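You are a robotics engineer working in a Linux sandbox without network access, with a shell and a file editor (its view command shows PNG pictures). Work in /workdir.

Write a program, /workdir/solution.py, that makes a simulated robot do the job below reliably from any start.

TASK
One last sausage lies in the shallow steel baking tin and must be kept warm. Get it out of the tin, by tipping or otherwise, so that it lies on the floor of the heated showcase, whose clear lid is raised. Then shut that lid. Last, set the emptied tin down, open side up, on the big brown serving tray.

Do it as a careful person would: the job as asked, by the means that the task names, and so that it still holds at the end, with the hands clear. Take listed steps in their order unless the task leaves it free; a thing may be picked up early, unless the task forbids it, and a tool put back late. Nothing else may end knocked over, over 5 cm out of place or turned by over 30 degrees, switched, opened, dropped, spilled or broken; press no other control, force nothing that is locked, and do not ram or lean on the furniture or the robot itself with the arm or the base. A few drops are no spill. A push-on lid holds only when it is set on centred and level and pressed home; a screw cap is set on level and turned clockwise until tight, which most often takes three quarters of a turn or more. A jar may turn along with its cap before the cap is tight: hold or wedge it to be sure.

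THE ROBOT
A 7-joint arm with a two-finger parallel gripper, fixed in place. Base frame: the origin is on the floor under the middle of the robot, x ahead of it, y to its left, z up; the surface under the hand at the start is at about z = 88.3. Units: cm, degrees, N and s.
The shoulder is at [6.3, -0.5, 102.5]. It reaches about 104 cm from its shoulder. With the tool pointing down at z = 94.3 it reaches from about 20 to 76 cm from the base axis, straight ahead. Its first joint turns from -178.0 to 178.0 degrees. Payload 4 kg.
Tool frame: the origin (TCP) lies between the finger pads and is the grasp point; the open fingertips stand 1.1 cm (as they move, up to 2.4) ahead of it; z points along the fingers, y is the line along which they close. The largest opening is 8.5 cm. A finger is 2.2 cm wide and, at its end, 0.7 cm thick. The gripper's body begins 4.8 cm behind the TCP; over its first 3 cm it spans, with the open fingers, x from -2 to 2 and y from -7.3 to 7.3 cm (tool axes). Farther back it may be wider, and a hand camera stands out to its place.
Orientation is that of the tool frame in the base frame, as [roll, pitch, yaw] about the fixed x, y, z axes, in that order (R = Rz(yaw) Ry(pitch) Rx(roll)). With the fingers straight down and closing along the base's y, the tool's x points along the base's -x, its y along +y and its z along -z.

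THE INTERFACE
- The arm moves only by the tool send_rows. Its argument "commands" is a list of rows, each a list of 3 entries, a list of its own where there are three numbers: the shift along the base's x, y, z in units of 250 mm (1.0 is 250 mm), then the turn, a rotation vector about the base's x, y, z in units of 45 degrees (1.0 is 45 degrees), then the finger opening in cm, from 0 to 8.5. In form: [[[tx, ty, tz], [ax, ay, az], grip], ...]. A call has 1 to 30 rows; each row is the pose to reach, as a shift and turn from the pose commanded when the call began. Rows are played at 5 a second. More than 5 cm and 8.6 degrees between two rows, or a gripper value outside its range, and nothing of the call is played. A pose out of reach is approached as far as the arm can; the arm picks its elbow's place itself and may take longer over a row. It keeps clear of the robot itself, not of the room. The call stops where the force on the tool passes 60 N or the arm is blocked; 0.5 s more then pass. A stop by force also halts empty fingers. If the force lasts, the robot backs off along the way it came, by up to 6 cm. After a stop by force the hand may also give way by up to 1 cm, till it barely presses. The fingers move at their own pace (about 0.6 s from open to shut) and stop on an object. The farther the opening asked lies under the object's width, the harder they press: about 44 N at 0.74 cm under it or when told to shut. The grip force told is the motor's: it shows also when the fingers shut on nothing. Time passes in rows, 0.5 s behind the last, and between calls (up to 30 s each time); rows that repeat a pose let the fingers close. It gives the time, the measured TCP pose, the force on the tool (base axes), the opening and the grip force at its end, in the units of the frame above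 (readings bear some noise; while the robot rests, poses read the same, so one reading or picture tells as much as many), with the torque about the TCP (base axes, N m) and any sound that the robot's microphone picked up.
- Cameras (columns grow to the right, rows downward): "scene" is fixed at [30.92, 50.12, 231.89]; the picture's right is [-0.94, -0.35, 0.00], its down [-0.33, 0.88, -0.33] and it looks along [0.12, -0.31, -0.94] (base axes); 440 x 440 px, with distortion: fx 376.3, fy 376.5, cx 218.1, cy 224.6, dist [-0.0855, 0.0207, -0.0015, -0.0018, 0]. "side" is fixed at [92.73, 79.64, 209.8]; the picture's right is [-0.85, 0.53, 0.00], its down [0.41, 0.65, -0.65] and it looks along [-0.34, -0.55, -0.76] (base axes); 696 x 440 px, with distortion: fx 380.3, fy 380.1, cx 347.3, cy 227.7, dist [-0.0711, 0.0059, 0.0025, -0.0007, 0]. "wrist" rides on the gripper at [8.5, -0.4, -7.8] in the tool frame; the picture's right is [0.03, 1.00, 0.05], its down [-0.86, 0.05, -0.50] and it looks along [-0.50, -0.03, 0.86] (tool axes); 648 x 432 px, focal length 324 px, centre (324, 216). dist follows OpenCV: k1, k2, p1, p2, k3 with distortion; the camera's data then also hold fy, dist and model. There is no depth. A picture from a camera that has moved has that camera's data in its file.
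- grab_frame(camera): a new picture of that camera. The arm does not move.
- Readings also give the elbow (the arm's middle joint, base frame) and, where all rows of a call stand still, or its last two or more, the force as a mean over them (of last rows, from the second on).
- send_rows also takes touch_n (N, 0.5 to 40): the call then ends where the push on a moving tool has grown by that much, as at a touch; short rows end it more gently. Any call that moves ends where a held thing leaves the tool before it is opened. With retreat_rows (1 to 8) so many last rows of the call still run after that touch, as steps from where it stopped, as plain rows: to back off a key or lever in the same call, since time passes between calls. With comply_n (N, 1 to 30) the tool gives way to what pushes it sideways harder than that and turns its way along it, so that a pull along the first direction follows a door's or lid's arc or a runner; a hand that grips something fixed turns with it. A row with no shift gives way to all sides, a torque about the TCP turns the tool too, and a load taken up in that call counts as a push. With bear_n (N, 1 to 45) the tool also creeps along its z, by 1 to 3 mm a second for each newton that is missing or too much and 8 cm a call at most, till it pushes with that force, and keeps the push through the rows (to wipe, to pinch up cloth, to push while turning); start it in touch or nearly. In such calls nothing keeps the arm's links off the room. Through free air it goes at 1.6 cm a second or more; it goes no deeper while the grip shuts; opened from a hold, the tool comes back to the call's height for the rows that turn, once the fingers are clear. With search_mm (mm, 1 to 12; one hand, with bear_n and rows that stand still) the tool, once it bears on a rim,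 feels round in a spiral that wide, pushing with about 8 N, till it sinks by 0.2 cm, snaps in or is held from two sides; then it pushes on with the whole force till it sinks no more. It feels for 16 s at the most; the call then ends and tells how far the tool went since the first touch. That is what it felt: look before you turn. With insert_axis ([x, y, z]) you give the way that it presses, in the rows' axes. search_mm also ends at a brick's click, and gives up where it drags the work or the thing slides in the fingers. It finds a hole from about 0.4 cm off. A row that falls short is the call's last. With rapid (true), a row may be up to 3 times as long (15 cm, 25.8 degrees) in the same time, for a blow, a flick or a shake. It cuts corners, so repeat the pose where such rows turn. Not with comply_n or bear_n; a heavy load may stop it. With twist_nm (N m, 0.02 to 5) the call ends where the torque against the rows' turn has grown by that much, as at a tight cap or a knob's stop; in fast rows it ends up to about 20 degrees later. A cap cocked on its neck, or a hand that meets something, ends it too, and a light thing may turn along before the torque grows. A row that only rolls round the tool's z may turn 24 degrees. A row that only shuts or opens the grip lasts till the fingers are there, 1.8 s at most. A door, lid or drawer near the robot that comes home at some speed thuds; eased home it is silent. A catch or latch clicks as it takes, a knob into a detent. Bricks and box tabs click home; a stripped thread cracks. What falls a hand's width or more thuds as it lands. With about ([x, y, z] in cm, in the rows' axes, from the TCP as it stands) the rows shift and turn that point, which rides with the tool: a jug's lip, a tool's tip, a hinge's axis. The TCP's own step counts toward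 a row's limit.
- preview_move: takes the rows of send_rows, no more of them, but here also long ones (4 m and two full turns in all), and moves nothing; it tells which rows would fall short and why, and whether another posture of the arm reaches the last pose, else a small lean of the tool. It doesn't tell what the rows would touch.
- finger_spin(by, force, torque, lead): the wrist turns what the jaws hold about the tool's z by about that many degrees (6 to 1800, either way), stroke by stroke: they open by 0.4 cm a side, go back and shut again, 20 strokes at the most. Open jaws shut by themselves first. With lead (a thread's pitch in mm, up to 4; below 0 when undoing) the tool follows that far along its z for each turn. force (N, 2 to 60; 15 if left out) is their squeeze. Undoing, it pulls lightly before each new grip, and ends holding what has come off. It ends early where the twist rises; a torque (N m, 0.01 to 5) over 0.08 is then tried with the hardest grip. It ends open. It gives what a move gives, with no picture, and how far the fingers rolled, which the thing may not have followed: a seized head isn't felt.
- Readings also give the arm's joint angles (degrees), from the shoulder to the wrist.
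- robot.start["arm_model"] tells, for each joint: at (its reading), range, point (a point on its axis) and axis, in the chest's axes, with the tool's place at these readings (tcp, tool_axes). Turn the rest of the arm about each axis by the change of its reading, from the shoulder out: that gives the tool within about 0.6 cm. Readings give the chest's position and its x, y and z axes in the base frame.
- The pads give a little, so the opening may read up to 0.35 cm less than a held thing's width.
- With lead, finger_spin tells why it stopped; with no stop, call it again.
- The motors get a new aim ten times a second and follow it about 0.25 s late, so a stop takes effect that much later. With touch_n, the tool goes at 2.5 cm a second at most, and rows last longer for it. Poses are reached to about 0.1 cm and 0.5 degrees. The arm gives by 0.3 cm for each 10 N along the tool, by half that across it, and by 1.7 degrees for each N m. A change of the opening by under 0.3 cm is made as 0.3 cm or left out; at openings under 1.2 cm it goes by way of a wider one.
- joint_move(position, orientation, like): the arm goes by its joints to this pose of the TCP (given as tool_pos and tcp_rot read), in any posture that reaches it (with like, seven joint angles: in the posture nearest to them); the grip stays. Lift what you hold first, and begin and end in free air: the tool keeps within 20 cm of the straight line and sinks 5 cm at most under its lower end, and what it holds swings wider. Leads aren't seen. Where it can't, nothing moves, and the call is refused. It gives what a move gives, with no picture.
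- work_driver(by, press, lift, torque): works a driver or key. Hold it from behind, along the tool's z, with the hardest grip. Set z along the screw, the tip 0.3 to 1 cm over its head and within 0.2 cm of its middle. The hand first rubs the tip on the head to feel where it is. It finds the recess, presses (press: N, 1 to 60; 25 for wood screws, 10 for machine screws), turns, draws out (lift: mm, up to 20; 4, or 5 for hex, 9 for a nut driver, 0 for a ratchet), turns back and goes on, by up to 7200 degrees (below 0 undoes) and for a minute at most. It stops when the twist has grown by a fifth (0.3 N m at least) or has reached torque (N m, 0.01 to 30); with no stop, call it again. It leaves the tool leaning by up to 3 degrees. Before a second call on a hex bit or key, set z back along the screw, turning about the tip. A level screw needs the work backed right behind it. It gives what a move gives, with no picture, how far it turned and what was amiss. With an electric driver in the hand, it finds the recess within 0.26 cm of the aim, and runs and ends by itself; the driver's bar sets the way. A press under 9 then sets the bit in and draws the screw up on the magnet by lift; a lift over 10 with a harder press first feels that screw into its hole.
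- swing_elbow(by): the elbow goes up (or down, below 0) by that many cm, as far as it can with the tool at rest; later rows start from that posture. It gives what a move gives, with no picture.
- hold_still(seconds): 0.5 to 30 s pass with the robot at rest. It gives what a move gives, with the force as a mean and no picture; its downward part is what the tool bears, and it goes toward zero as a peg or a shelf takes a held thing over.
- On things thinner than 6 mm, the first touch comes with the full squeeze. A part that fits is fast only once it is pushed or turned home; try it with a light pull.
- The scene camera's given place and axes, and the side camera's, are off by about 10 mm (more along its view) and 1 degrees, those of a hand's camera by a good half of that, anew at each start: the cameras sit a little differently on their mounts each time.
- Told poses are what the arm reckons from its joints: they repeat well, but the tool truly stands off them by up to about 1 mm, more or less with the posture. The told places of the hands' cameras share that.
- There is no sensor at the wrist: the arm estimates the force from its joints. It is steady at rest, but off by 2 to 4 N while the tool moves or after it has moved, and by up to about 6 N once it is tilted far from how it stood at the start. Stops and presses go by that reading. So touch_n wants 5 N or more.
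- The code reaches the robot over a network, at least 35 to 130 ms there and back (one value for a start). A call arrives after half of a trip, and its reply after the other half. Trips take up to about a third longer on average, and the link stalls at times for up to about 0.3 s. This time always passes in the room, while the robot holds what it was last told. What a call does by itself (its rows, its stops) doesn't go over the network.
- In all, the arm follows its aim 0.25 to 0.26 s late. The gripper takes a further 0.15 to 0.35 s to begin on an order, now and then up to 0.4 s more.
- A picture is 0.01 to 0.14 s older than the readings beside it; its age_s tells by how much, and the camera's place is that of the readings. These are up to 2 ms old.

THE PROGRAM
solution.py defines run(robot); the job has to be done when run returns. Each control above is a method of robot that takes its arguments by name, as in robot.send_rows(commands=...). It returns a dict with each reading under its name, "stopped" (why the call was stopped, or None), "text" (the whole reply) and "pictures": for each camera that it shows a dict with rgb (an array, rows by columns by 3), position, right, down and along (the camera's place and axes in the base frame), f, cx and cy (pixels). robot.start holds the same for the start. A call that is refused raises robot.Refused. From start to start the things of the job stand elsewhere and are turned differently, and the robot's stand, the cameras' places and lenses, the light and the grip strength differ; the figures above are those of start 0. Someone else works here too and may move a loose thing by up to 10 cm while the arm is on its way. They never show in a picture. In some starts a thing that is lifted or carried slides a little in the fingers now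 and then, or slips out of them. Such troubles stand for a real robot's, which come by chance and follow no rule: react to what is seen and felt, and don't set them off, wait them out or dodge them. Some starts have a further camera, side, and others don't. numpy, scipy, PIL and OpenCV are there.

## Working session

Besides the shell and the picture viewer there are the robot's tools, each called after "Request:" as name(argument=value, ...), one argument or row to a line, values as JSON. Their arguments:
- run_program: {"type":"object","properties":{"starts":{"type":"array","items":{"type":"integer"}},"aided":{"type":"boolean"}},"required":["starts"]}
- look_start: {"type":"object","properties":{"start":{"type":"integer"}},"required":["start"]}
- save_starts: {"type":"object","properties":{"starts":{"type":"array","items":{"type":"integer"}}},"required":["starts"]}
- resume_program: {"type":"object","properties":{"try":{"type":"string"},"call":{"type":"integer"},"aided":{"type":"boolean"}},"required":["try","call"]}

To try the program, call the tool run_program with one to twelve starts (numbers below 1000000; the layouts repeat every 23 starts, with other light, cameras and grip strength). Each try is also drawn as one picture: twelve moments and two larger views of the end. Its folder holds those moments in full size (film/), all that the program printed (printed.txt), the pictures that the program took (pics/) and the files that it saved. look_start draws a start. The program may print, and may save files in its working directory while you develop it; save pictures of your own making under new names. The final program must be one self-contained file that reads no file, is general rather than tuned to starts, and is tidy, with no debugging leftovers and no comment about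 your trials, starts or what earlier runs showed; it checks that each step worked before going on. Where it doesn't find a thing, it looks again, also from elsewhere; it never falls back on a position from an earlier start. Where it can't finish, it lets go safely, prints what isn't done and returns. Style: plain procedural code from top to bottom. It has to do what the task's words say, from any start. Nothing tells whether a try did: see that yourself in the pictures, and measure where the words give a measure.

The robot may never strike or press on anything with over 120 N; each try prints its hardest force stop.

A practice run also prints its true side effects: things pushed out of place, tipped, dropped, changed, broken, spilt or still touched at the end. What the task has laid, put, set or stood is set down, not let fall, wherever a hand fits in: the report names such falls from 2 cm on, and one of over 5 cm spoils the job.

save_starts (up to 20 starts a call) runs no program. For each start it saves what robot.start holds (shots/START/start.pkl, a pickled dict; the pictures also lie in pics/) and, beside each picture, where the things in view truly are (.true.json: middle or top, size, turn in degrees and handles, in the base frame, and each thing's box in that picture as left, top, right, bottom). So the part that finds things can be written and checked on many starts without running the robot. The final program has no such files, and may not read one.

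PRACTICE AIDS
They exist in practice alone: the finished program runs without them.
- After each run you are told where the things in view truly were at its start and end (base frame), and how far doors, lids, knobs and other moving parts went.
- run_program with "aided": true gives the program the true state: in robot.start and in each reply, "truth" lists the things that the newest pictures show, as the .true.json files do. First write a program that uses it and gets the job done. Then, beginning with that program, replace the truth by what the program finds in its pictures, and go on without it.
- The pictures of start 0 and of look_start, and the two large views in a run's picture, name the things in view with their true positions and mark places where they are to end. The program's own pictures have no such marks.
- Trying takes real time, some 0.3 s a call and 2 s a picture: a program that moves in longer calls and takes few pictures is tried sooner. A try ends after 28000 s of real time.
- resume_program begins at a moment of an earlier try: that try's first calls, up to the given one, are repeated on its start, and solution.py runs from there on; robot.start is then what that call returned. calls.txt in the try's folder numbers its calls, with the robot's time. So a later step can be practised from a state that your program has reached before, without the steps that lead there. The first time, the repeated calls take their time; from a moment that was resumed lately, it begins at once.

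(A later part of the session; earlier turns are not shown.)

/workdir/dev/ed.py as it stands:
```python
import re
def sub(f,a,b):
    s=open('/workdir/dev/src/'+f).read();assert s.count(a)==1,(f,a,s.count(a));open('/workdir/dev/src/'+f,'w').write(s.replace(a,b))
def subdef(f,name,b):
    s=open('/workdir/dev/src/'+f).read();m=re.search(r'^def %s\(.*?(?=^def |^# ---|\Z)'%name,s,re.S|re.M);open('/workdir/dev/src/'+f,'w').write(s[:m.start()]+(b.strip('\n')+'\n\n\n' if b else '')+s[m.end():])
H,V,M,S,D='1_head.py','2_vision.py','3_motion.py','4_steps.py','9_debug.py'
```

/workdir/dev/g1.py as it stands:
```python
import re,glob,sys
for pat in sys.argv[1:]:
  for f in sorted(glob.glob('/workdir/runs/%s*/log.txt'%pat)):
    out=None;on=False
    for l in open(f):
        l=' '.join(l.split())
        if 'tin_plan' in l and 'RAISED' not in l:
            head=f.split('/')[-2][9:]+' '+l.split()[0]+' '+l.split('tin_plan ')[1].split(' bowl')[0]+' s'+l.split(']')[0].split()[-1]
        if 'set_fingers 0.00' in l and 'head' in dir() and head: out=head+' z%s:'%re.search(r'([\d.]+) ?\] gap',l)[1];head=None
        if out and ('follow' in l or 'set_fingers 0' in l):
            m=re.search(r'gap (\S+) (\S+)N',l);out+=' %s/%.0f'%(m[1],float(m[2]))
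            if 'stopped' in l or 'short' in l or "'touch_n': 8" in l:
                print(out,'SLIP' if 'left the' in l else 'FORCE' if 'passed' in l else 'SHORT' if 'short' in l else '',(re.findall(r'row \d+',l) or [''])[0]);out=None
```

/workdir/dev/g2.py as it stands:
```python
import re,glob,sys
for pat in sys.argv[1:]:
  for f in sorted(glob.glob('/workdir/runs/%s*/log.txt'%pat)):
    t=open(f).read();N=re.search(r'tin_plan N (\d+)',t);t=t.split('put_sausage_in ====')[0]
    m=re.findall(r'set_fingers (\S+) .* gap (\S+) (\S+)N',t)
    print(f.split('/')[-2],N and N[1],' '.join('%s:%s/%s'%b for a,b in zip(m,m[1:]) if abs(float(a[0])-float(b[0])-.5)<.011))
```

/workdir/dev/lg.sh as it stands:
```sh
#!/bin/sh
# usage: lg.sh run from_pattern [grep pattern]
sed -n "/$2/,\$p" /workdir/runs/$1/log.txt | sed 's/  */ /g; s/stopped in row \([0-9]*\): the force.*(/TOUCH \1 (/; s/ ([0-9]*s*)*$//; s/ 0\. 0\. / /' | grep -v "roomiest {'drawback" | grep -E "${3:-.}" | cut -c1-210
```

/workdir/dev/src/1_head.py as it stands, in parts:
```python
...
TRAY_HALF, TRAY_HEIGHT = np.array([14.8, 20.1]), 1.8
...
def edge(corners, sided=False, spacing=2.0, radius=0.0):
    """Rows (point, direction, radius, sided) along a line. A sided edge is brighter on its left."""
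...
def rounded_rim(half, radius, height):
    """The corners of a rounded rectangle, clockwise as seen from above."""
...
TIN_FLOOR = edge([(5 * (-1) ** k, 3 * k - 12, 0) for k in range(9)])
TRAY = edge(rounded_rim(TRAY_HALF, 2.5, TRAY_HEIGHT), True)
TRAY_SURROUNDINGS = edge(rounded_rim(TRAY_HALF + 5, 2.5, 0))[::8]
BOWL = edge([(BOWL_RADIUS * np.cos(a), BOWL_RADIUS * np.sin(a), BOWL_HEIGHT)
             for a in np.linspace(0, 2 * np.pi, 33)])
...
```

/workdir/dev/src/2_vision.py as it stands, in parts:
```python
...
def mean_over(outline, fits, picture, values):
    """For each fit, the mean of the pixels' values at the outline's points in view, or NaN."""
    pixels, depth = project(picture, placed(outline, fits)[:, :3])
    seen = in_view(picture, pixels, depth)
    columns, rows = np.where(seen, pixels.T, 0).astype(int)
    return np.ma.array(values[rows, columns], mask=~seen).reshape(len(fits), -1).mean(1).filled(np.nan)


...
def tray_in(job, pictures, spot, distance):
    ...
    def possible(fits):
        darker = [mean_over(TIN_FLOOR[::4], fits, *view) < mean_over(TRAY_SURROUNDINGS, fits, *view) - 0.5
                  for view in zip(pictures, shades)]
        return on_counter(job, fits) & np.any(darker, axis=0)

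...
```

Request:
run_program(
  starts=[111,102,94,100,103,104,105,106,107,108,109,112],
  aided=true,
)

```text
start 111: the program ran to its end; ended at 571 s after 300 calls; force stops 0; side effects: none; picture: runs/046_start111/film.png
truly, at the start (base frame, cm): sausage middle [33.4, 23.3, 89.7], turned -91.0 degrees; heated showcase floor top [69.9, -10.8, 96.7], turned -91.0 degrees; showcase lid middle [66.7, -10.7, 145.5], turned to 63.1 degrees (shut 0.0, open 72.0); baking tray middle [33.4, 23.5, 88.9], turned -91.0 degrees; serving tray middle [77.4, 64.9, 89.3], turned 93.0 degrees
truly, at the end (base frame, cm): sausage middle [64.3, -0.5, 97.9], turned -89.0 degrees; heated showcase floor top [69.9, -10.8, 96.7], turned -91.0 degrees; showcase lid middle [63.7, -10.7, 125.9], turned to -0.0 degrees (shut 0.0, open 72.0); baking tray middle [76.5, 63.7, 89.4], turned -97.0 degrees; serving tray middle [77.4, 64.9, 89.3], turned 93.0 degrees
truly, parts that move: showcase lid turns from 0 (shut) to 72 (open) degrees: 63.1 at the start, -0 to 63.1 on the way, -0 at the end; showcase heat dial turns from 0 (shut) to 180 (open) degrees: 0 at the start, 0 to 0 on the way, 0 at the end
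put_tin_on_tray: the serving tray is not in sight
put_tin_on_tray: the serving tray is not in sight
put_tin_on_tray: the serving tray is not in sight
put_tin_on_tray: the serving tray is not in sight
put_tin_on_tray: the serving tray is not in sight
put_tin_on_tray: the serving tray is not in sight
put_tin_on_tray: the serving tray is not in sight
Not done: setting the tin on the serving tray.

start 102: the program ran to its end; ended at 544 s after 269 calls; force stops 0; side effects: none; picture: runs/046_start102/film.png
truly, at the start (base frame, cm): sausage middle [34.0, 16.1, 88.9], turned -89.0 degrees; heated showcase floor top [71.4, -16.2, 96.1], turned -89.0 degrees; showcase lid middle [69.0, -16.2, 145.7], turned to 66.8 degrees (shut 0.0, open 72.0); baking tray middle [34.0, 16.2, 88.2], turned -89.0 degrees; serving tray middle [68.5, 53.0, 88.6], turned 103.0 degrees
truly, at the end (base frame, cm): sausage middle [65.3, -6.2, 97.1], turned -89.0 degrees; heated showcase floor top [71.4, -16.2, 96.1], turned -89.0 degrees; showcase lid middle [65.2, -16.3, 125.3], turned to 0.1 degrees (shut 0.0, open 72.0); baking tray middle [68.5, 52.3, 88.7], turned 100.0 degrees; serving tray middle [68.6, 53.0, 88.6], turned 103.0 degrees
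truly, parts that move: showcase lid turns from 0 (shut) to 72 (open) degrees: 66.8 at the start, 0.1 to 66.8 on the way, 0.1 at the end; showcase heat dial turns from 0 (shut) to 180 (open) degrees: 0 at the start, 0 to 0 on the way, 0 at the end
put_tin_on_tray: stopped in row 9: the held thing left the tool; the commanded pose is now the measured one
put_tin_on_tray: the serving tray is not in sight
put_tin_on_tray: the serving tray is not in sight
put_tin_on_tray: the serving tray is not in sight
put_tin_on_tray: the serving tray is not in sight
put_tin_on_tray: the serving tray is not in sight
put_tin_on_tray: the serving tray is not in sight
Not done: setting the tin on the serving tray.

start 94: the program ran to its end; ended at 562 s after 288 calls; force stops 0; side effects: none; picture: runs/046_start94/film.png
truly, at the start (base frame, cm): sausage middle [40.1, 1.2, 88.6], turned -89.0 degrees; heated showcase floor top [77.9, -32.5, 95.8], turned -89.0 degrees; showcase lid middle [75.2, -32.6, 145.1], turned to 65.6 degrees (shut 0.0, open 72.0); baking tray middle [40.1, 1.4, 87.9], turned -89.0 degrees; serving tray middle [77.4, 39.2, 88.2], turned 169.0 degrees
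truly, at the end (base frame, cm): sausage middle [71.8, -22.7, 96.9], turned -87.0 degrees; heated showcase floor top [77.9, -32.5, 95.8], turned -89.0 degrees; showcase lid middle [71.7, -32.6, 124.9], turned to -0.0 degrees (shut 0.0, open 72.0); baking tray middle [77.6, 39.7, 88.4], turned 178.0 degrees; serving tray middle [77.5, 39.3, 88.2], turned 169.0 degrees; cereal bowl middle [43.0, 28.6, 89.8], turned -100.0 degrees
truly, parts that move: showcase lid turns from 0 (shut) to 72 (open) degrees: 65.6 at the start, -0 to 65.6 on the way, -0 at the end; showcase heat dial turns from 0 (shut) to 180 (open) degrees: 0 at the start, 0 to 0 on the way, 0 at the end
put_tin_on_tray: stopped in row 15: the held thing left the tool; the commanded pose is now the measured one
put_tin_on_tray: the arm fell short
put_tin_on_tray: the arm fell short
put_tin_on_tray: the serving tray is not in sight
put_tin_on_tray: the serving tray is not in sight
put_tin_on_tray: the serving tray is not in sight
put_tin_on_tray: the serving tray is not in sight
Not done: setting the tin on the serving tray.

start 100: the program ran to its end; ended at 698 s after 298 calls; force stops 0; side effects: none; picture: runs/046_start100/film.png
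truly, at the start (base frame, cm): sausage middle [31.3, 12.9, 89.5], turned -85.0 degrees; heated showcase floor top [71.1, -16.1, 96.7], turned -85.0 degrees; showcase lid middle [65.9, -16.6, 142.5], turned to 52.3 degrees (shut 0.0, open 72.0); baking tray middle [31.3, 13.1, 88.8], turned -85.0 degrees; serving tray middle [72.0, 58.7, 89.2], turned 162.0 degrees
truly, at the end (base frame, cm): sausage middle [64.9, -16.7, 97.7], turned -84.0 degrees; heated showcase floor top [71.1, -16.1, 96.7], turned -85.0 degrees; showcase lid middle [64.9, -16.6, 125.8], turned to -0.0 degrees (shut 0.0, open 72.0); baking tray middle [70.5, 57.3, 89.3], turned -19.0 degrees; serving tray middle [72.0, 58.8, 89.2], turned 162.0 degrees
truly, parts that move: showcase lid turns from 0 (shut) to 72 (open) degrees: 52.3 at the start, -0 to 52.3 on the way, -0 at the end; showcase heat dial turns from 0 (shut) to 180 (open) degrees: 0 at the start, 0 to 0 on the way, 0 at the end
put_tin_on_tray: stopped in row 16: the held thing left the tool; the commanded pose is now the measured one
put_tin_on_tray: stopped in row 7: the held thing left the tool; the commanded pose is now the measured one
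put_tin_on_tray: stopped in row 20: the held thing left the tool; the commanded pose is now the measured one
put_tin_on_tray: the serving tray is not in sight
put_tin_on_tray: the serving tray is not in sight
put_tin_on_tray: the serving tray is not in sight
put_tin_on_tray: the serving tray is not in sight
Not done: setting the tin on the serving tray.

start 103: the program ran to its end; ended at 477 s after 266 calls; force stops 0; side effects: sausage broken; picture: runs/046_start103/film.png
truly, at the start (base frame, cm): sausage middle [39.7, 25.3, 89.6], turned -95.0 degrees; heated showcase floor top [72.3, -22.7, 96.8], turned -95.0 degrees; showcase lid middle [68.7, -22.4, 145.0], turned to 61.3 degrees (shut 0.0, open 72.0); baking tray middle [39.7, 25.4, 89.0], turned -95.0 degrees; serving tray middle [82.4, 37.5, 89.3], turned 89.0 degrees
truly, at the end (base frame, cm): sausage middle [67.5, -12.3, 97.7], turned -94.0 degrees; heated showcase floor top [72.3, -22.7, 96.8], turned -95.0 degrees; showcase lid middle [66.1, -22.1, 126.0], turned to -0.0 degrees (shut 0.0, open 72.0); baking tray middle [82.8, 37.5, 89.5], turned 80.0 degrees; serving tray middle [82.4, 37.5, 89.3], turned 89.0 degrees
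truly, parts that move: showcase lid turns from 0 (shut) to 72 (open) degrees: 61.3 at the start, -0 to 61.3 on the way, -0 at the end; showcase heat dial turns from 0 (shut) to 180 (open) degrees: 0 at the start, 0 to 0 on the way, 0 at the end
put_tin_on_tray: the serving tray is not in sight
put_tin_on_tray: the serving tray is not in sight
put_tin_on_tray: the serving tray is not in sight
put_tin_on_tray: the serving tray is not in sight
put_tin_on_tray: the serving tray is not in sight
put_tin_on_tray: the serving tray is not in sight
put_tin_on_tray: the arm fell short
Not done: setting the tin on the serving tray.

start 104: the program ran to its end; ended at 461 s after 273 calls; force stops 0; side effects: none; picture: runs/046_start104/film.png
truly, at the start (base frame, cm): sausage middle [42.0, -1.9, 89.0], turned -97.0 degrees; heated showcase floor top [75.9, -30.2, 96.2], turned -97.0 degrees; showcase lid middle [71.7, -29.7, 143.6], turned to 58.0 degrees (shut 0.0, open 72.0); baking tray middle [42.0, -1.7, 88.4], turned -97.0 degrees; serving tray middle [84.2, 23.5, 88.7], turned -100.0 degrees; breakfast plate middle [42.0, -17.5, 75.4], turned 57.0 degrees; breakfast plate middle [42.0, -17.4, 74.5], turned -49.0 degrees; breakfast plate middle [42.0, -17.5, 73.6], turned 125.0 degrees; showcase heat dial middle [51.4, -49.5, 92.7], turned to 0.0 degrees (shut 0.0, open 180.0)
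truly, at the end (base frame, cm): sausage middle [71.1, -19.7, 97.2], turned -96.0 degrees; heated showcase floor top [75.9, -30.2, 96.2], turned -97.0 degrees; showcase lid middle [69.8, -29.5, 125.4], turned to -0.0 degrees (shut 0.0, open 72.0); baking tray middle [84.8, 23.2, 88.9], turned -110.0 degrees; serving tray middle [84.2, 23.5, 88.7], turned -100.0 degrees; cereal bowl middle [41.1, 29.3, 90.3], turned -95.0 degrees
truly, parts that move: showcase lid turns from 0 (shut) to 72 (open) degrees: 58 at the start, -0 to 58 on the way, -0 at the end; showcase heat dial turns from 0 (shut) to 180 (open) degrees: 0 at the start, 0 to 0 on the way, 0 at the end
put_tin_on_tray: the serving tray is not in sight
put_tin_on_tray: the serving tray is not in sight
put_tin_on_tray: the serving tray is not in sight
put_tin_on_tray: the serving tray is not in sight
put_tin_on_tray: the serving tray is not in sight
put_tin_on_tray: the serving tray is not in sight
put_tin_on_tray: the serving tray is not in sight
Not done: setting the tin on the serving tray.

start 105: the program ran to its end; ended at 464 s after 258 calls; force stops 0; side effects: none; picture: runs/046_start105/film.png
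truly, at the start (base frame, cm): sausage middle [33.2, 20.9, 90.0], turned -89.0 degrees; heated showcase floor top [71.0, -25.4, 97.0], turned -89.0 degrees; showcase lid middle [66.7, -25.5, 144.4], turned to 58.0 degrees (shut 0.0, open 72.0); baking tray middle [33.2, 21.1, 89.2], turned -89.0 degrees; serving tray middle [76.0, 34.5, 89.6], turned 59.0 degrees
truly, at the end (base frame, cm): sausage middle [64.8, -15.5, 98.1], turned -88.0 degrees; heated showcase floor top [71.0, -25.4, 97.0], turned -89.0 degrees; showcase lid middle [64.8, -25.5, 126.2], turned to -0.0 degrees (shut 0.0, open 72.0); baking tray middle [76.5, 34.2, 89.7], turned 50.0 degrees; serving tray middle [76.0, 34.5, 89.6], turned 59.0 degrees
truly, parts that move: showcase lid turns from 0 (shut) to 72 (open) degrees: 58 at the start, -0 to 58 on the way, -0 at the end; showcase heat dial turns from 0 (shut) to 180 (open) degrees: 0 at the start, 0 to 0 on the way, 0 at the end
put_tin_on_tray: the serving tray is not in sight
put_tin_on_tray: the serving tray is not in sight
put_tin_on_tray: the serving tray is not in sight
put_tin_on_tray: the serving tray is not in sight
put_tin_on_tray: the serving tray is not in sight
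put_tin_on_tray: the serving tray is not in sight
put_tin_on_tray: the arm fell short
Not done: setting the tin on the serving tray.

start 106: the program ran to its end; ended at 520 s after 263 calls; force stops 0; side effects: none; picture: runs/046_start106/film.png
truly, at the start (base frame, cm): sausage middle [42.1, 15.6, 89.0], turned -50.0 degrees; heated showcase floor top [85.6, 21.3, 96.2], turned -50.0 degrees; showcase lid middle [84.1, 20.1, 146.3], turned to 68.9 degrees (shut 0.0, open 72.0); baking tray middle [42.0, 15.8, 88.3], turned -50.0 degrees; serving tray middle [51.3, 76.6, 88.6], turned -11.0 degrees; showcase heat dial middle [82.7, -9.7, 92.7], turned to 0.0 degrees (shut 0.0, open 180.0); breakfast plate middle [51.7, 11.4, 76.3], turned -129.0 degrees; breakfast plate middle [51.7, 11.4, 75.4], turned 67.0 degrees; breakfast plate middle [51.7, 11.4, 74.5], turned -39.0 degrees; breakfast plate middle [51.7, 11.4, 73.6], turned 134.0 degrees
truly, at the end (base frame, cm): sausage middle [71.3, 29.3, 97.2], turned -49.0 degrees; heated showcase floor top [85.6, 21.3, 96.2], turned -50.0 degrees; showcase lid middle [80.8, 17.4, 125.4], turned to -0.0 degrees (shut 0.0, open 72.0); baking tray middle [51.5, 77.2, 88.8], turned -10.0 degrees; serving tray middle [51.3, 76.6, 88.6], turned -11.0 degrees
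truly, parts that move: showcase lid turns from 0 (shut) to 72 (open) degrees: 68.9 at the start, -0 to 68.9 on the way, -0 at the end; showcase heat dial turns from 0 (shut) to 180 (open) degrees: 0 at the start, 0 to 0 on the way, 0 at the end
put_tin_on_tray: the serving tray is not in sight
put_tin_on_tray: the serving tray is not in sight
put_tin_on_tray: the serving tray is not in sight
put_tin_on_tray: the serving tray is not in sight
put_tin_on_tray: the serving tray is not in sight
put_tin_on_tray: the serving tray is not in sight
put_tin_on_tray: the arm fell short
Not done: setting the tin on the serving tray.

start 107: the program ran to its end; ended at 457 s after 233 calls; force stops 0; side effects: none; picture: runs/046_start107/film.png
truly, at the start (base frame, cm): sausage middle [42.0, 6.7, 89.9], turned -88.0 degrees; heated showcase floor top [75.9, -21.1, 97.0], turned -88.0 degrees; showcase lid middle [72.3, -21.2, 145.2], turned to 61.1 degrees (shut 0.0, open 72.0); baking tray middle [42.0, 7.0, 89.1], turned -88.0 degrees; serving tray middle [80.8, 43.8, 89.4], turned -174.0 degrees
truly, at the end (base frame, cm): sausage middle [69.5, -11.3, 98.1], turned -88.0 degrees; heated showcase floor top [75.9, -21.1, 97.0], turned -88.0 degrees; showcase lid middle [69.7, -21.3, 126.1], turned to -0.0 degrees (shut 0.0, open 72.0); baking tray middle [81.0, 44.6, 89.6], turned -174.0 degrees; serving tray middle [80.8, 43.8, 89.4], turned -174.0 degrees
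truly, parts that move: showcase lid turns from 0 (shut) to 72 (open) degrees: 61.1 at the start, -0 to 61.1 on the way, -0 at the end; showcase heat dial turns from 0 (shut) to 180 (open) degrees: 0 at the start, 0 to 0 on the way, 0 at the end
put_tin_on_tray: stopped in row 5: the held thing left the tool; the commanded pose is now the measured one
put_tin_on_tray: the serving tray is not in sight
put_tin_on_tray: the serving tray is not in sight
put_tin_on_tray: the arm fell short
put_tin_on_tray: the arm fell short
put_tin_on_tray: the arm fell short
put_tin_on_tray: the serving tray is not in sight
Not done: setting the tin on the serving tray.

start 108: the program ran to its end; ended at 450 s after 249 calls; force stops 0; side effects: none; picture: runs/046_start108/film.png
truly, at the start (base frame, cm): sausage middle [17.3, -31.7, 90.3], turned -129.0 degrees; heated showcase floor top [25.4, -80.9, 97.5], turned -129.0 degrees; showcase lid middle [22.5, -78.5, 145.6], turned to 60.6 degrees (shut 0.0, open 72.0); baking tray middle [17.4, -31.5, 89.7], turned -129.0 degrees; serving tray middle [71.1, -43.4, 90.0], turned -57.0 degrees; cereal bowl middle [37.2, -11.1, 91.6], turned -84.0 degrees
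truly, at the end (base frame, cm): sausage middle [30.2, -65.5, 98.5], turned -127.0 degrees; heated showcase floor top [25.4, -80.9, 97.5], turned -129.0 degrees; showcase lid middle [20.6, -77.0, 126.7], turned to -0.0 degrees (shut 0.0, open 72.0); baking tray middle [70.9, -43.7, 90.2], turned -57.0 degrees; serving tray middle [71.1, -43.4, 90.0], turned -57.0 degrees; cereal bowl middle [37.2, -11.1, 91.6], turned -84.0 degrees
truly, parts that move: showcase lid turns from 0 (shut) to 72 (open) degrees: 60.6 at the start, -0 to 60.6 on the way, -0 at the end; showcase heat dial turns from 0 (shut) to 180 (open) degrees: 0 at the start, 0 to 0 on the way, 0 at the end
put_tin_on_tray: the serving tray is not in sight
put_tin_on_tray: the serving tray is not in sight
put_tin_on_tray: the serving tray is not in sight
put_tin_on_tray: the serving tray is not in sight
put_tin_on_tray: the arm fell short
put_tin_on_tray: the arm fell short
put_tin_on_tray: the serving tray is not in sight
Not done: setting the tin on the serving tray.

start 109: the program ran to its end; ended at 431 s after 232 calls; force stops 0; side effects: none; picture: runs/046_start109/film.png
truly, at the start (base frame, cm): sausage middle [37.6, 2.6, 90.1], turned -86.0 degrees; heated showcase floor top [77.9, -39.2, 97.3], turned -86.0 degrees; showcase lid middle [73.3, -39.5, 144.2], turned to 56.0 degrees (shut 0.0, open 72.0); baking tray middle [37.6, 2.8, 89.5], turned -86.0 degrees; serving tray middle [65.4, 38.7, 89.8], turned 14.0 degrees; cereal bowl middle [33.4, 38.1, 91.4], turned -127.0 degrees
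truly, at the end (base frame, cm): sausage middle [70.8, -24.7, 98.3], turned -84.0 degrees; heated showcase floor top [77.9, -39.2, 97.3], turned -86.0 degrees; showcase lid middle [71.7, -39.7, 126.5], turned to -0.0 degrees (shut 0.0, open 72.0); baking tray middle [65.8, 38.6, 90.0], turned 24.0 degrees; serving tray middle [65.4, 38.7, 89.8], turned 14.0 degrees; cereal bowl middle [33.4, 38.1, 91.4], turned -127.0 degrees
truly, parts that move: showcase lid turns from 0 (shut) to 72 (open) degrees: 56 at the start, -0 to 56 on the way, -0 at the end; showcase heat dial turns from 0 (shut) to 180 (open) degrees: 0 at the start, 0 to 0 on the way, 0 at the end
put_tin_on_tray: the serving tray is not in sight
put_tin_on_tray: the serving tray is not in sight
put_tin_on_tray: the serving tray is not in sight
put_tin_on_tray: the serving tray is not in sight
put_tin_on_tray: the serving tray is not in sight
The job is done.

start 112: the program ran to its end; ended at 476 s after 252 calls; force stops 0; side effects: none; picture: runs/046_start112/film.png
truly, at the start (base frame, cm): sausage middle [30.7, -22.4, 89.5], turned -139.0 degrees; heated showcase floor top [30.9, -71.6, 96.8], turned -139.0 degrees; showcase lid middle [29.9, -70.4, 147.2], turned to 70.4 degrees (shut 0.0, open 72.0); baking tray middle [30.8, -22.2, 88.9], turned -139.0 degrees; serving tray middle [88.7, -29.5, 89.2], turned -93.0 degrees; cereal bowl middle [57.2, 2.2, 90.9], turned -96.0 degrees
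truly, at the end (base frame, cm): sausage middle [34.4, -60.5, 97.8], turned -137.0 degrees; heated showcase floor top [30.9, -71.6, 96.8], turned -139.0 degrees; showcase lid middle [26.7, -66.9, 126.0], turned to 0.2 degrees (shut 0.0, open 72.0); baking tray middle [89.3, -29.8, 89.4], turned -93.0 degrees; serving tray middle [88.9, -29.5, 89.2], turned -93.0 degrees; cereal bowl middle [57.2, 2.2, 90.9], turned -96.0 degrees
truly, parts that move: showcase lid turns from 0 (shut) to 72 (open) degrees: 70.4 at the start, 0.2 to 70.4 on the way, 0.2 at the end; showcase heat dial turns from 0 (shut) to 180 (open) degrees: 0 at the start, 0 to 0 on the way, 0 at the end
put_tin_on_tray: stopped in row 15: the held thing left the tool; the commanded pose is now the measured one
put_tin_on_tray: stopped in row 4: the held thing left the tool; the commanded pose is now the measured one
put_tin_on_tray: the serving tray is not in sight
put_tin_on_tray: the serving tray is not in sight
put_tin_on_tray: the serving tray is not in sight
put_tin_on_tray: the arm fell short
put_tin_on_tray: the serving tray is not in sight
Not done: setting the tin on the serving tray.
```

```bash
cd /workdir/dev && python3 - <<'E'
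from ed import *
sub(H,"TRAY_SURROUNDINGS = edge(rounded_rim(TRAY_HALF + 5, 2.5, 0))[::8]\n","TRAY_INSIDE, TRAY_OUTSIDE = (edge(rounded_rim(TRAY_HALF + more, 2.5, 0))[::8] for more in (-3.5, 5))\n")
sub(V,"mean_over(TIN_FLOOR[::4], fits, *view) < mean_over(TRAY_SURROUNDINGS, fits, *view) - 0.5","mean_over(TRAY_INSIDE, fits, *view) < mean_over(TRAY_OUTSIDE, fits, *view) - 0.25")
E
python3 g2.py 046 | cut -c1-220; python3 g1.py 046 | cut -c1-170; ./lg.sh 046_start103 "survey ==" | sed -n '/close_gently/,/put_sausage_in/p' | cut -c1-170
```

```text
046_start100 19 2.19:2.24/0.0 2.15:2.13/0.1 2.11:2.13/0.0 2.07:2.08/0.8 2.03:2.08/0.2 1.99:2.03/1.3 1.95:2.03/1.7
046_start102 14 2.02:2.00/0.0 1.98:2.00/0.0 1.94:1.96/0.6 1.90:1.96/1.2 1.86:1.96/1.4 1.82:1.96/1.8
046_start103 27 2.10:2.07/0.1 2.06:2.07/0.0 2.02:2.00/0.5 1.98:2.00/0.1 1.94:1.96/1.2 1.90:1.96/0.6 1.86:2.69/0.0 1.82:1.84/1.5 1.78:1.89/1.1 1.74:1.77/0.2 1.70:1.77/1.7
046_start104 34 2.12:2.11/0.0 2.08:2.03/0.1 2.04:2.03/0.2 2.00:2.03/0.0 1.96:2.00/2.0
046_start105 30 2.36:2.31/0.2 2.32:2.31/0.2 2.28:2.31/0.0 2.24:2.29/0.7 2.20:2.24/2.5
046_start106 33 2.13:2.07/0.0 2.09:2.07/0.0 2.05:2.07/0.1 2.01:2.04/0.9 1.97:2.01/1.9
046_start107 34 2.37:2.40/0.1 2.33:2.31/0.7 2.29:2.31/0.3 2.25:2.31/0.0 2.21:2.29/1.9
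046_start108 32 2.17:2.11/0.0 2.13:2.11/0.1 2.09:2.11/0.1 2.05:2.04/0.0 2.01:2.07/0.1 1.97:2.01/2.0
046_start109 23 2.07:2.08/0.1 2.03:2.00/0.1 1.99:2.00/0.1 1.95:2.00/0.2 1.91:1.95/1.4 1.87:1.95/2.2
046_start111 16 2.39:2.39/0.1 2.35:2.33/0.1 2.31:2.33/0.4 2.27:2.33/0.0 2.23:2.29/1.1 2.19:2.29/1.7
046_start112 35 2.04:2.03/0.1 2.00:2.03/0.1 1.96:1.96/0.9 1.92:2.00/0.1 1.88:1.96/1.9
046_start94 16 2.34:2.32/0.1 2.30:2.32/0.0 2.26:2.24/0.2 2.22:2.24/0.0 2.18:2.21/0.6 2.14:2.21/0.5 2.10:2.21/1.0 2.06:2.16/2.0
100 t165 N 19 tilt 58 grip (20, 90, 40) 20 s1.02 z91.04: 0.36/20 0.44/21 0.44/21 0.00/18 SLIP row 16
100 t309 N 19 tilt 59 grip (10, -90, 10) 10 s1.03 z90.98: 0.57/23 0.47/22 0.47/22 0.39/20 0.39/21 0.44/21 0.47/21  row 9
100 t392 N 19 tilt 59 grip (20, 90, -40) 20 s1.02 z90.95: 0.36/21 0.44/22 0.44/21 0.00/20 SLIP row 7
100 t438 N 19 tilt 59 grip (20, 90, -40) 10 s1.03 z90.95: 0.39/21 0.44/21 0.44/22 0.00/20 SLIP row 20
100 t492 N 19 tilt 35 grip (10, 90, -20) 20 s1.04 z91.17: 0.57/23 0.47/22 0.47/21 0.52/22 0.52/22 0.39/21 0.36/21  row 12
102 t166 N 14 tilt 65 grip (10, 90, 10) 20 s0.98 z90.49: 0.56/18 0.44/17 0.44/17 0.40/17 0.00/16 SLIP row 9
102 t242 N 14 tilt 65 grip (20, -90, 20) 20 s0.99 z90.48: 0.36/16 0.40/17 0.40/17 0.36/17 0.36/16 0.36/17 0.36/16  row 7
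103 t176 N 27 tilt 39 grip (10, -90, 30) 20 s1.07 z91.2: 0.55/33 0.53/31 0.53/32 0.39/31 0.39/31 0.39/31 0.39/30  row 10
104 t157 N 34 tilt 37 grip (20, 90, 30) 20 s1.05 z90.47: 0.40/39 0.40/38 0.40/38 0.40/39 0.40/39 0.40/39 0.35/38  row 11
105 t178 N 30 tilt 44 grip (20, -90, 20) 20 s1.08 z91.36: 0.40/38 0.40/38 0.44/38 0.40/38 0.40/38 0.44/38 0.40/38  row 11
106 t190 N 33 tilt 29 grip (10, -90, -20) 20 s0.97 z90.43: 0.51/41 0.48/41 0.45/40 0.36/40 0.36/40 0.36/39 0.36/39  row 12
107 t165 N 34 tilt 37 grip (10, -90, 50) 20 s0.98 z91.: 0.55/41 0.48/40 0.48/40 0.35/40 0.00/32 SLIP row 5
107 t222 N 34 tilt 37 grip (10, 90, -50) 20 s0.96 z90.95: 0.55/41 0.44/41 0.44/40 0.35/39 0.35/40 0.35/39 0.35/39  row 11
108 t172 N 32 tilt 37 grip (20, -90, 50) 20 s1.06 z91.65: 0.41/36 0.41/36 0.41/36 0.41/36 0.41/37 0.41/36 0.41/37  row 10
109 t166 N 23 tilt 51 grip (20, -90, 20) 20 s1.02 z91.69: 0.35/28 0.40/28 0.40/29 0.40/28 0.40/28 0.40/28 0.35/28  row 11
111 t161 N 16 tilt 65 grip (10, 90, 10) 20 s1.05 z91.14: 0.56/18 0.53/18 0.53/18 0.53/19 0.40/18 0.37/16 0.37/17  row 5
111 t240 N 16 tilt 57 grip (10, -90, 50) 20 s1.05 z90.74: 0.59/20 0.56/18 0.53/18 0.40/17 0.40/17 0.40/17 0.40/17  row 10
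112 t164 N 35 tilt 37 grip (20, -90, -40) 20 s0.96 z90.92: 0.36/40 0.36/40 0.36/40 0.00/32 SLIP row 15
112 t212 N 35 tilt 37 grip (20, -90, -40) 20 s0.96 z90.3: 0.72/43 0.00/35 SLIP row 4
112 t254 N 35 tilt 37 grip (10, -90, -40) 20 s0.96 z90.91: 0.52/42 0.43/41 0.43/41 0.36/40 0.36/40 0.36/40 0.36/40  row 9
94 t167 N 16 tilt 54 grip (20, 90, 10) 20 s1.01 z90.04: 0.36/17 0.39/18 0.39/18 0.39/18 0.39/18 0.39/18 0.36/18  row 8
94 t244 N 16 tilt 62 grip (10, 90, -30) 20 s1.01 z89.98: 0.59/20 0.48/19 0.48/18 0.00/16 SLIP row 15
94 t299 N 16 tilt 54 grip (10, 90, -30) 20 s1. z89.99: 0.56/20 0.48/19 0.48/19 0.39/18 0.39/18 0.39/18 0.36/18  row 9
t104 close_gently p [38.87 25.24 91.23] gap 1.77 1.7N F [-1.5, 0.9, 1.1] q [ 43 18 -4 115 20 39 -67]
t106 follow -> [ 38.9 25.2 95.7 -1.1 -15. -5.5] | p [38.86 25.26 95.71] gap 1.77 1.6N F [-0.1, -1.4, -0.6] q [ 42 14 -5 111 17 47 -63] |
t112 follow -> [ 66.7 -12.2 103.1 -1.4 -14.9 -5.4] | p [ 66.74 -12.23 103.16] gap 1.77 1.7N F [-0.7, 0.9, 0.4] q [ 6 35 36 67 -25 70 22] |
t116 follow {'touch_n': 6} -> [ 66.7 -12.2 98.2 -1.5 -15. -5.6] | p [ 66.72 -12.21 99.4 ] gap 1.77 1.6N F [-1.6, -0.2, 1.4] q [ 7 37 36 72 -27 64 24] | TOUCH 19
t118 set_fingers 3.17 p [ 66.72 -12.21 99.4 ] gap 3.20 0.0N F [-1.3, -0.7, 1.1] q [ 7 37 36 72 -27 64 24]
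t119 follow -> [ 66.7 -12.2 103.1 -1.4 -14.9 -5.4] | p [ 66.65 -12.17 103.07] gap 3.20 0.2N F [-0.3, 0.8, 0.7] q [ 6 35 36 67 -26 70 23] |
t120 follow -> [ 63.9 -11.5 112.7 -5.9 -29.4 -11.3] | p [ 63.89 -11.52 112.72] gap 3.20 0.3N F [0.5, 0.7, -0.3] q [ 16 19 40 80 -20 57 14] |
t122 snapshot 10
t122 sausage_in [ 67.27 -12.32 97.8 ] w1.52 h176 o0.64 True TRUE [67.5, -12.3, 97.7] yaw -94.0 tilt 1
t122 put_sausage_in ==== DONE
```

```bash
cd /workdir/dev && ./lg.sh 046_start103 "survey ==" | sed -n '1,/close_gently/p' | grep "set_fingers\|sausage_in" | sed 's/p \[[^]]*\]//; s/q \[.*//' | cut -c1-100; for f in ../runs/04[1-4]*/printed.txt; do echo $f; cut -c1-250 $f | head -14; done; cat src/x6.py
```

```text
t64 sausage_in [39.53 25.18 89.5 ] w1.83 h175 o0.37 False TRUE [39.7, 25.3, 89.6] yaw -95.0 tilt 1
t66 sausage_in [39.45 25.25 89.5 ] w1.82 h175 o0.43 False TRUE [39.7, 25.3, 89.6] yaw -95.0 tilt 1
t74 set_fingers 2.60  gap 2.60 0.1N F [-1.5, 0.9, 1.5] 
t75 set_fingers 2.10  gap 2.07 0.1N F [-1.5, 0.8, 1.4] 
t76 set_fingers 2.56  gap 2.60 0.1N F [-1.2, 0.6, 1.4] 
t78 set_fingers 2.06  gap 2.07 0.0N F [-1.5, 0.8, 1.5] 
t79 set_fingers 2.52  gap 2.48 0.0N F [-1.3, 0.7, 1.4] 
t81 set_fingers 2.02  gap 2.00 0.5N F [-1.3, 0.9, 1.7] 
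t82 set_fingers 2.48  gap 2.48 0.1N F [-1.3, 0.8, 1.4] 
t84 set_fingers 1.98  gap 2.00 0.1N F [-1.2, 0.7, 1.6] 
t85 set_fingers 2.44  gap 2.39 0.2N F [-1.4, 0.7, 1.3] 
t87 set_fingers 1.94  gap 1.96 1.2N F [-1.3, 0.8, 1.1] 
t88 set_fingers 2.40  gap 2.44 0.0N F [-1.4, 0.8, 1.3] 
t89 set_fingers 1.90  gap 1.96 0.6N F [-1.4, 0.7, 1.2] 
t90 set_fingers 2.36  gap 2.37 0.1N F [-1.3, 0.9, 1.3] 
t92 set_fingers 1.86  gap 2.69 0.0N F [-1.4, 0.7, 1.5] 
t94 set_fingers 2.32  gap 2.37 0.0N F [-1.5, 0.8, 1.4] 
t95 set_fingers 1.82  gap 1.84 1.5N F [-1.3, 0.8, 1.1] 
t97 set_fingers 2.28  gap 2.32 0.0N F [-1.4, 0.8, 1.2] 
t98 set_fingers 1.78  gap 1.89 1.1N F [-1.4, 0.8, 1.1] 
t99 set_fingers 2.24  gap 2.23 0.1N F [-1.4, 0.9, 1.3] 
t101 set_fingers 1.74  gap 1.77 0.2N F [-1.4, 0.8, 1.3] 
t103 set_fingers 2.20  gap 2.16 0.0N F [-1.4, 1.0, 1.4] 
t104 set_fingers 1.70  gap 1.77 1.7N F [-1.5, 0.9, 1.1] 
../runs/041_start92/printed.txt
2.13 [1.9] 2.12/0.1 [1.6] 2.12/0.0 [1.6] 2.12/0.1 [1.6] 2.12/0.1
2.03 [1.4] 2.08/0.9 [1.4] 2.08/1.0 [1.6] 2.08/0.6 [1.5] 2.08/0.5
1.93 [1.6] 2.04/3.6 [1.6] 2.04/3.6 [1.9] 1.92/0.0 [1.4] 1.96/0.5
1.83 [1.4] 1.92/1.6 [1.6] 1.88/2.5 [1.7] 1.92/0.9 [1.6] 1.92/2.1
1.83 [2.0] 1.92/1.7 [1.6] 1.92/1.1 [1.6] 1.92/2.4 [2.0] 1.92/2.5
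1.83 [1.6] 1.92/1.2 [1.5] 1.92/2.2 [1.6] 1.92/1.8 [1.6] 1.92/2.0
1.83 [1.6] 1.92/1.7 [1.6] 1.88/2.5 [1.4] 1.92/1.1 [1.4] 1.88/2.7
1.83 [1.5] 1.92/1.0 [1.4] 1.88/2.2 [1.6] 1.92/1.2 [1.4] 1.88/2.2
../runs/042_start92/printed.txt
2.13 [1.9] 2.40/0.1 [1.6] 2.16/0.1 [1.5] 2.16/0.1 [1.4] 2.16/0.1
2.03 [1.4] 2.08/0.3 [1.6] 2.08/0.3 [1.4] 2.08/0.1 [1.6] 2.04/1.8
1.93 [1.6] 2.04/2.3 [1.4] 2.00/2.9 [1.6] 2.00/3.1 [2.0] 2.00/0.5
1.83 [1.6] 1.88/1.7 [1.6] 1.92/0.6 [1.6] 1.88/2.3 [1.7] 1.92/1.3
1.73 [2.0] 2.72/0.0 [1.5] 1.72/0.7 [1.6] 1.72/0.2 [1.6] 1.72/0.4
1.63 [1.6] 1.68/1.9 [1.5] 1.72/0.6 [1.4] 1.68/2.2 [1.4] 1.72/1.3
1.53 [1.5] 1.68/4.1 [1.6] 1.64/3.3 [1.6] 1.64/4.0 [1.6] 1.68/3.9
1.53 [1.7] 1.68/3.4 [1.4] 1.68/3.6 [1.6] 1.68/3.4 [2.0] 1.60/2.1
1.53 [1.4] 1.64/3.4 [1.8] 1.68/3.7 [1.9] 1.68/4.2 [1.8] 1.68/3.6
1.53 [1.6] 1.64/3.1 [1.6] 1.64/4.2 [1.5] 1.64/3.2 [1.4] 1.64/4.0
1.53 [1.6] 1.68/3.6 [1.4] 1.68/4.0 [1.6] 1.68/4.1 [1.6] 1.64/3.2
1.53 [1.6] 1.64/3.3 [1.6] 1.64/3.7 [1.4] 1.64/3.4 [1.4] 1.68/3.8
../runs/043_start92/printed.txt
2.13 [2.4] 2.68/0.0 [1.9] 2.40/0.1 | [1.4] 2.60/0.1 [1.4] 2.12/0.1 | [1.4] 2.60/0.1 [1.5] 2.12/0.1 | [1.4] 2.60/0.0 [1.4] 2.12/0.1 |
2.03 [1.4] 2.52/0.1 [1.4] 2.04/1.8 | [1.4] 2.56/0.1 [1.4] 2.08/0.6 | [1.5] 2.56/0.1 [1.4] 2.08/1.1 | [1.4] 2.56/0.1 [1.4] 2.08/0.9 |
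1.93 [1.4] 2.48/0.0 [1.4] 2.00/3.4 | [1.5] 2.48/0.0 [2.2] 1.92/0.1 | [1.5] 2.44/0.2 [1.4] 1.92/0.0 | [1.4] 2.44/0.1 [1.4] 1.96/0.5 |
1.83 [1.4] 2.36/0.0 [1.4] 1.92/1.3 | [1.4] 2.40/0.0 [1.5] 1.88/2.4 | [1.4] 2.36/0.1 [1.4] 1.92/1.2 | [1.4] 2.28/0.0 [1.4] 1.88/2.5 |
1.83 [1.4] 2.36/0.0 [1.4] 1.92/0.8 | [1.4] 2.28/0.0 [1.5] 1.88/1.6 | [1.4] 2.36/0.1 [1.4] 1.92/1.7 | [1.4] 2.28/0.2 [1.9] 1.88/2.2 |
1.83 [1.4] 2.36/0.0 [1.4] 1.92/1.3 | [1.5] 2.40/0.1 [1.4] 1.88/2.6 | [1.4] 2.36/0.0 [1.4] 1.92/1.1 | [1.4] 2.40/0.0 [1.5] 1.88/2.0 |
1.83 [1.4] 2.36/0.0 [1.4] 1.92/1.2 | [1.4] 2.40/0.0 [1.4] 1.88/2.3 | [1.4] 2.36/0.1 [1.4] 1.92/1.5 | [1.5] 2.36/0.0 [1.4] 1.88/2.6 |
1.83 [1.4] 2.36/0.1 [1.4] 1.92/1.5 | [1.4] 2.36/0.1 [1.4] 1.92/1.2 | [1.5] 2.28/0.1 [1.4] 1.88/2.0 | [1.4] 2.36/0.0 [1.4] 1.88/0.9 |
1.73 [1.4] 2.28/0.2 [1.9] 1.76/0.0 | [1.4] 2.24/0.1 [1.4] 1.76/1.4 | [1.4] 2.28/0.1 [1.4] 1.76/0.2 | [1.4] 2.28/0.0 [1.4] 1.80/0.5 |
1.63 [1.5] 2.20/0.0 [1.4] 1.72/3.1 | [1.4] 2.16/0.1 [2.2] 2.48/0.0 | [1.4] 2.20/0.1 [1.5] 1.72/3.0 | [1.4] 2.16/0.0 [1.9] 1.76/3.2 |
1.63 [1.4] 2.20/0.1 [1.4] 1.72/3.2 | [1.5] 2.16/0.1 [2.1] 2.16/2.6 | [1.4] 2.12/0.0 [1.4] 1.72/2.5 | [1.4] 2.20/0.1 [2.1] 1.72/0.9 |
1.53 [1.4] 2.00/0.1 [1.4] 1.68/4.7 | [1.4] 2.04/0.0 [1.4] 1.68/3.9 | [1.4] 2.04/0.0 [2.0] 2.52/0.1 | [1.4] 2.04/0.1 [1.4] 1.60/2.0 |
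dict_keys(['stopped', 'text', 'every row is in reach', 'truth', 'pictures'])
../runs/044_start92/printed.txt
2.22 2.28/0.2 2.24/1.7 2.28/1.3 2.28/1.1 2.24/1.5 2.28/0.9 2.28/0.7 2.24/1.5 2.28/1.3 2.28/0.8
2.19 2.24/2.1 2.28/1.0 2.24/2.1 2.28/1.2 2.24/2.5 2.28/1.4 2.28/1.3 2.24/1.8 2.28/1.2 2.24/2.1
2.03 2.20/4.7 2.20/3.8 LONG2.04/9.2 LONG2.00/0.0 2.04/0.4 2.04/0.1 2.04/0.0 2.04/0.0 2.04/0.0 2.04/0.1
2.07 2.04/0.0 2.04/0.1 2.04/0.0 2.04/0.0 2.04/0.1 2.04/0.1 2.04/0.1 2.04/0.0 2.04/0.1 2.04/0.0
2.16 2.16/0.0 2.16/0.2 2.16/0.1 2.16/0.0 2.16/0.0 2.16/0.1 2.16/0.2 2.16/0.0 2.16/0.0 2.16/0.0
2.11 2.16/0.0 2.16/0.0 2.16/0.1 2.16/0.1 2.16/0.0 2.16/0.0 2.16/0.0 LONG2.16/0.0 2.16/0.1 2.16/0.0

def run(robot):
    _last.update(robot.start)
    def do(*values):
        t = _last["clock"]
        r = robot.send_rows(commands=[[[0, 0, 0], [0, 0, 0], float(v)] for v in values]); _last.update(r)
        return "%s%.2f/%.1f" % ("LONG" * (r["clock"] - t > 1.82), r["finger_gap"], r["grasp_force"])
    for o in (2.22, 2.19, 2.03, 2.07, 2.16, 2.11):
        out = []
        for k in range(10):
            do(*[2.7] * 3); out.append(do(*[o] * 3))
        print("%.2f" % o, *out)
```

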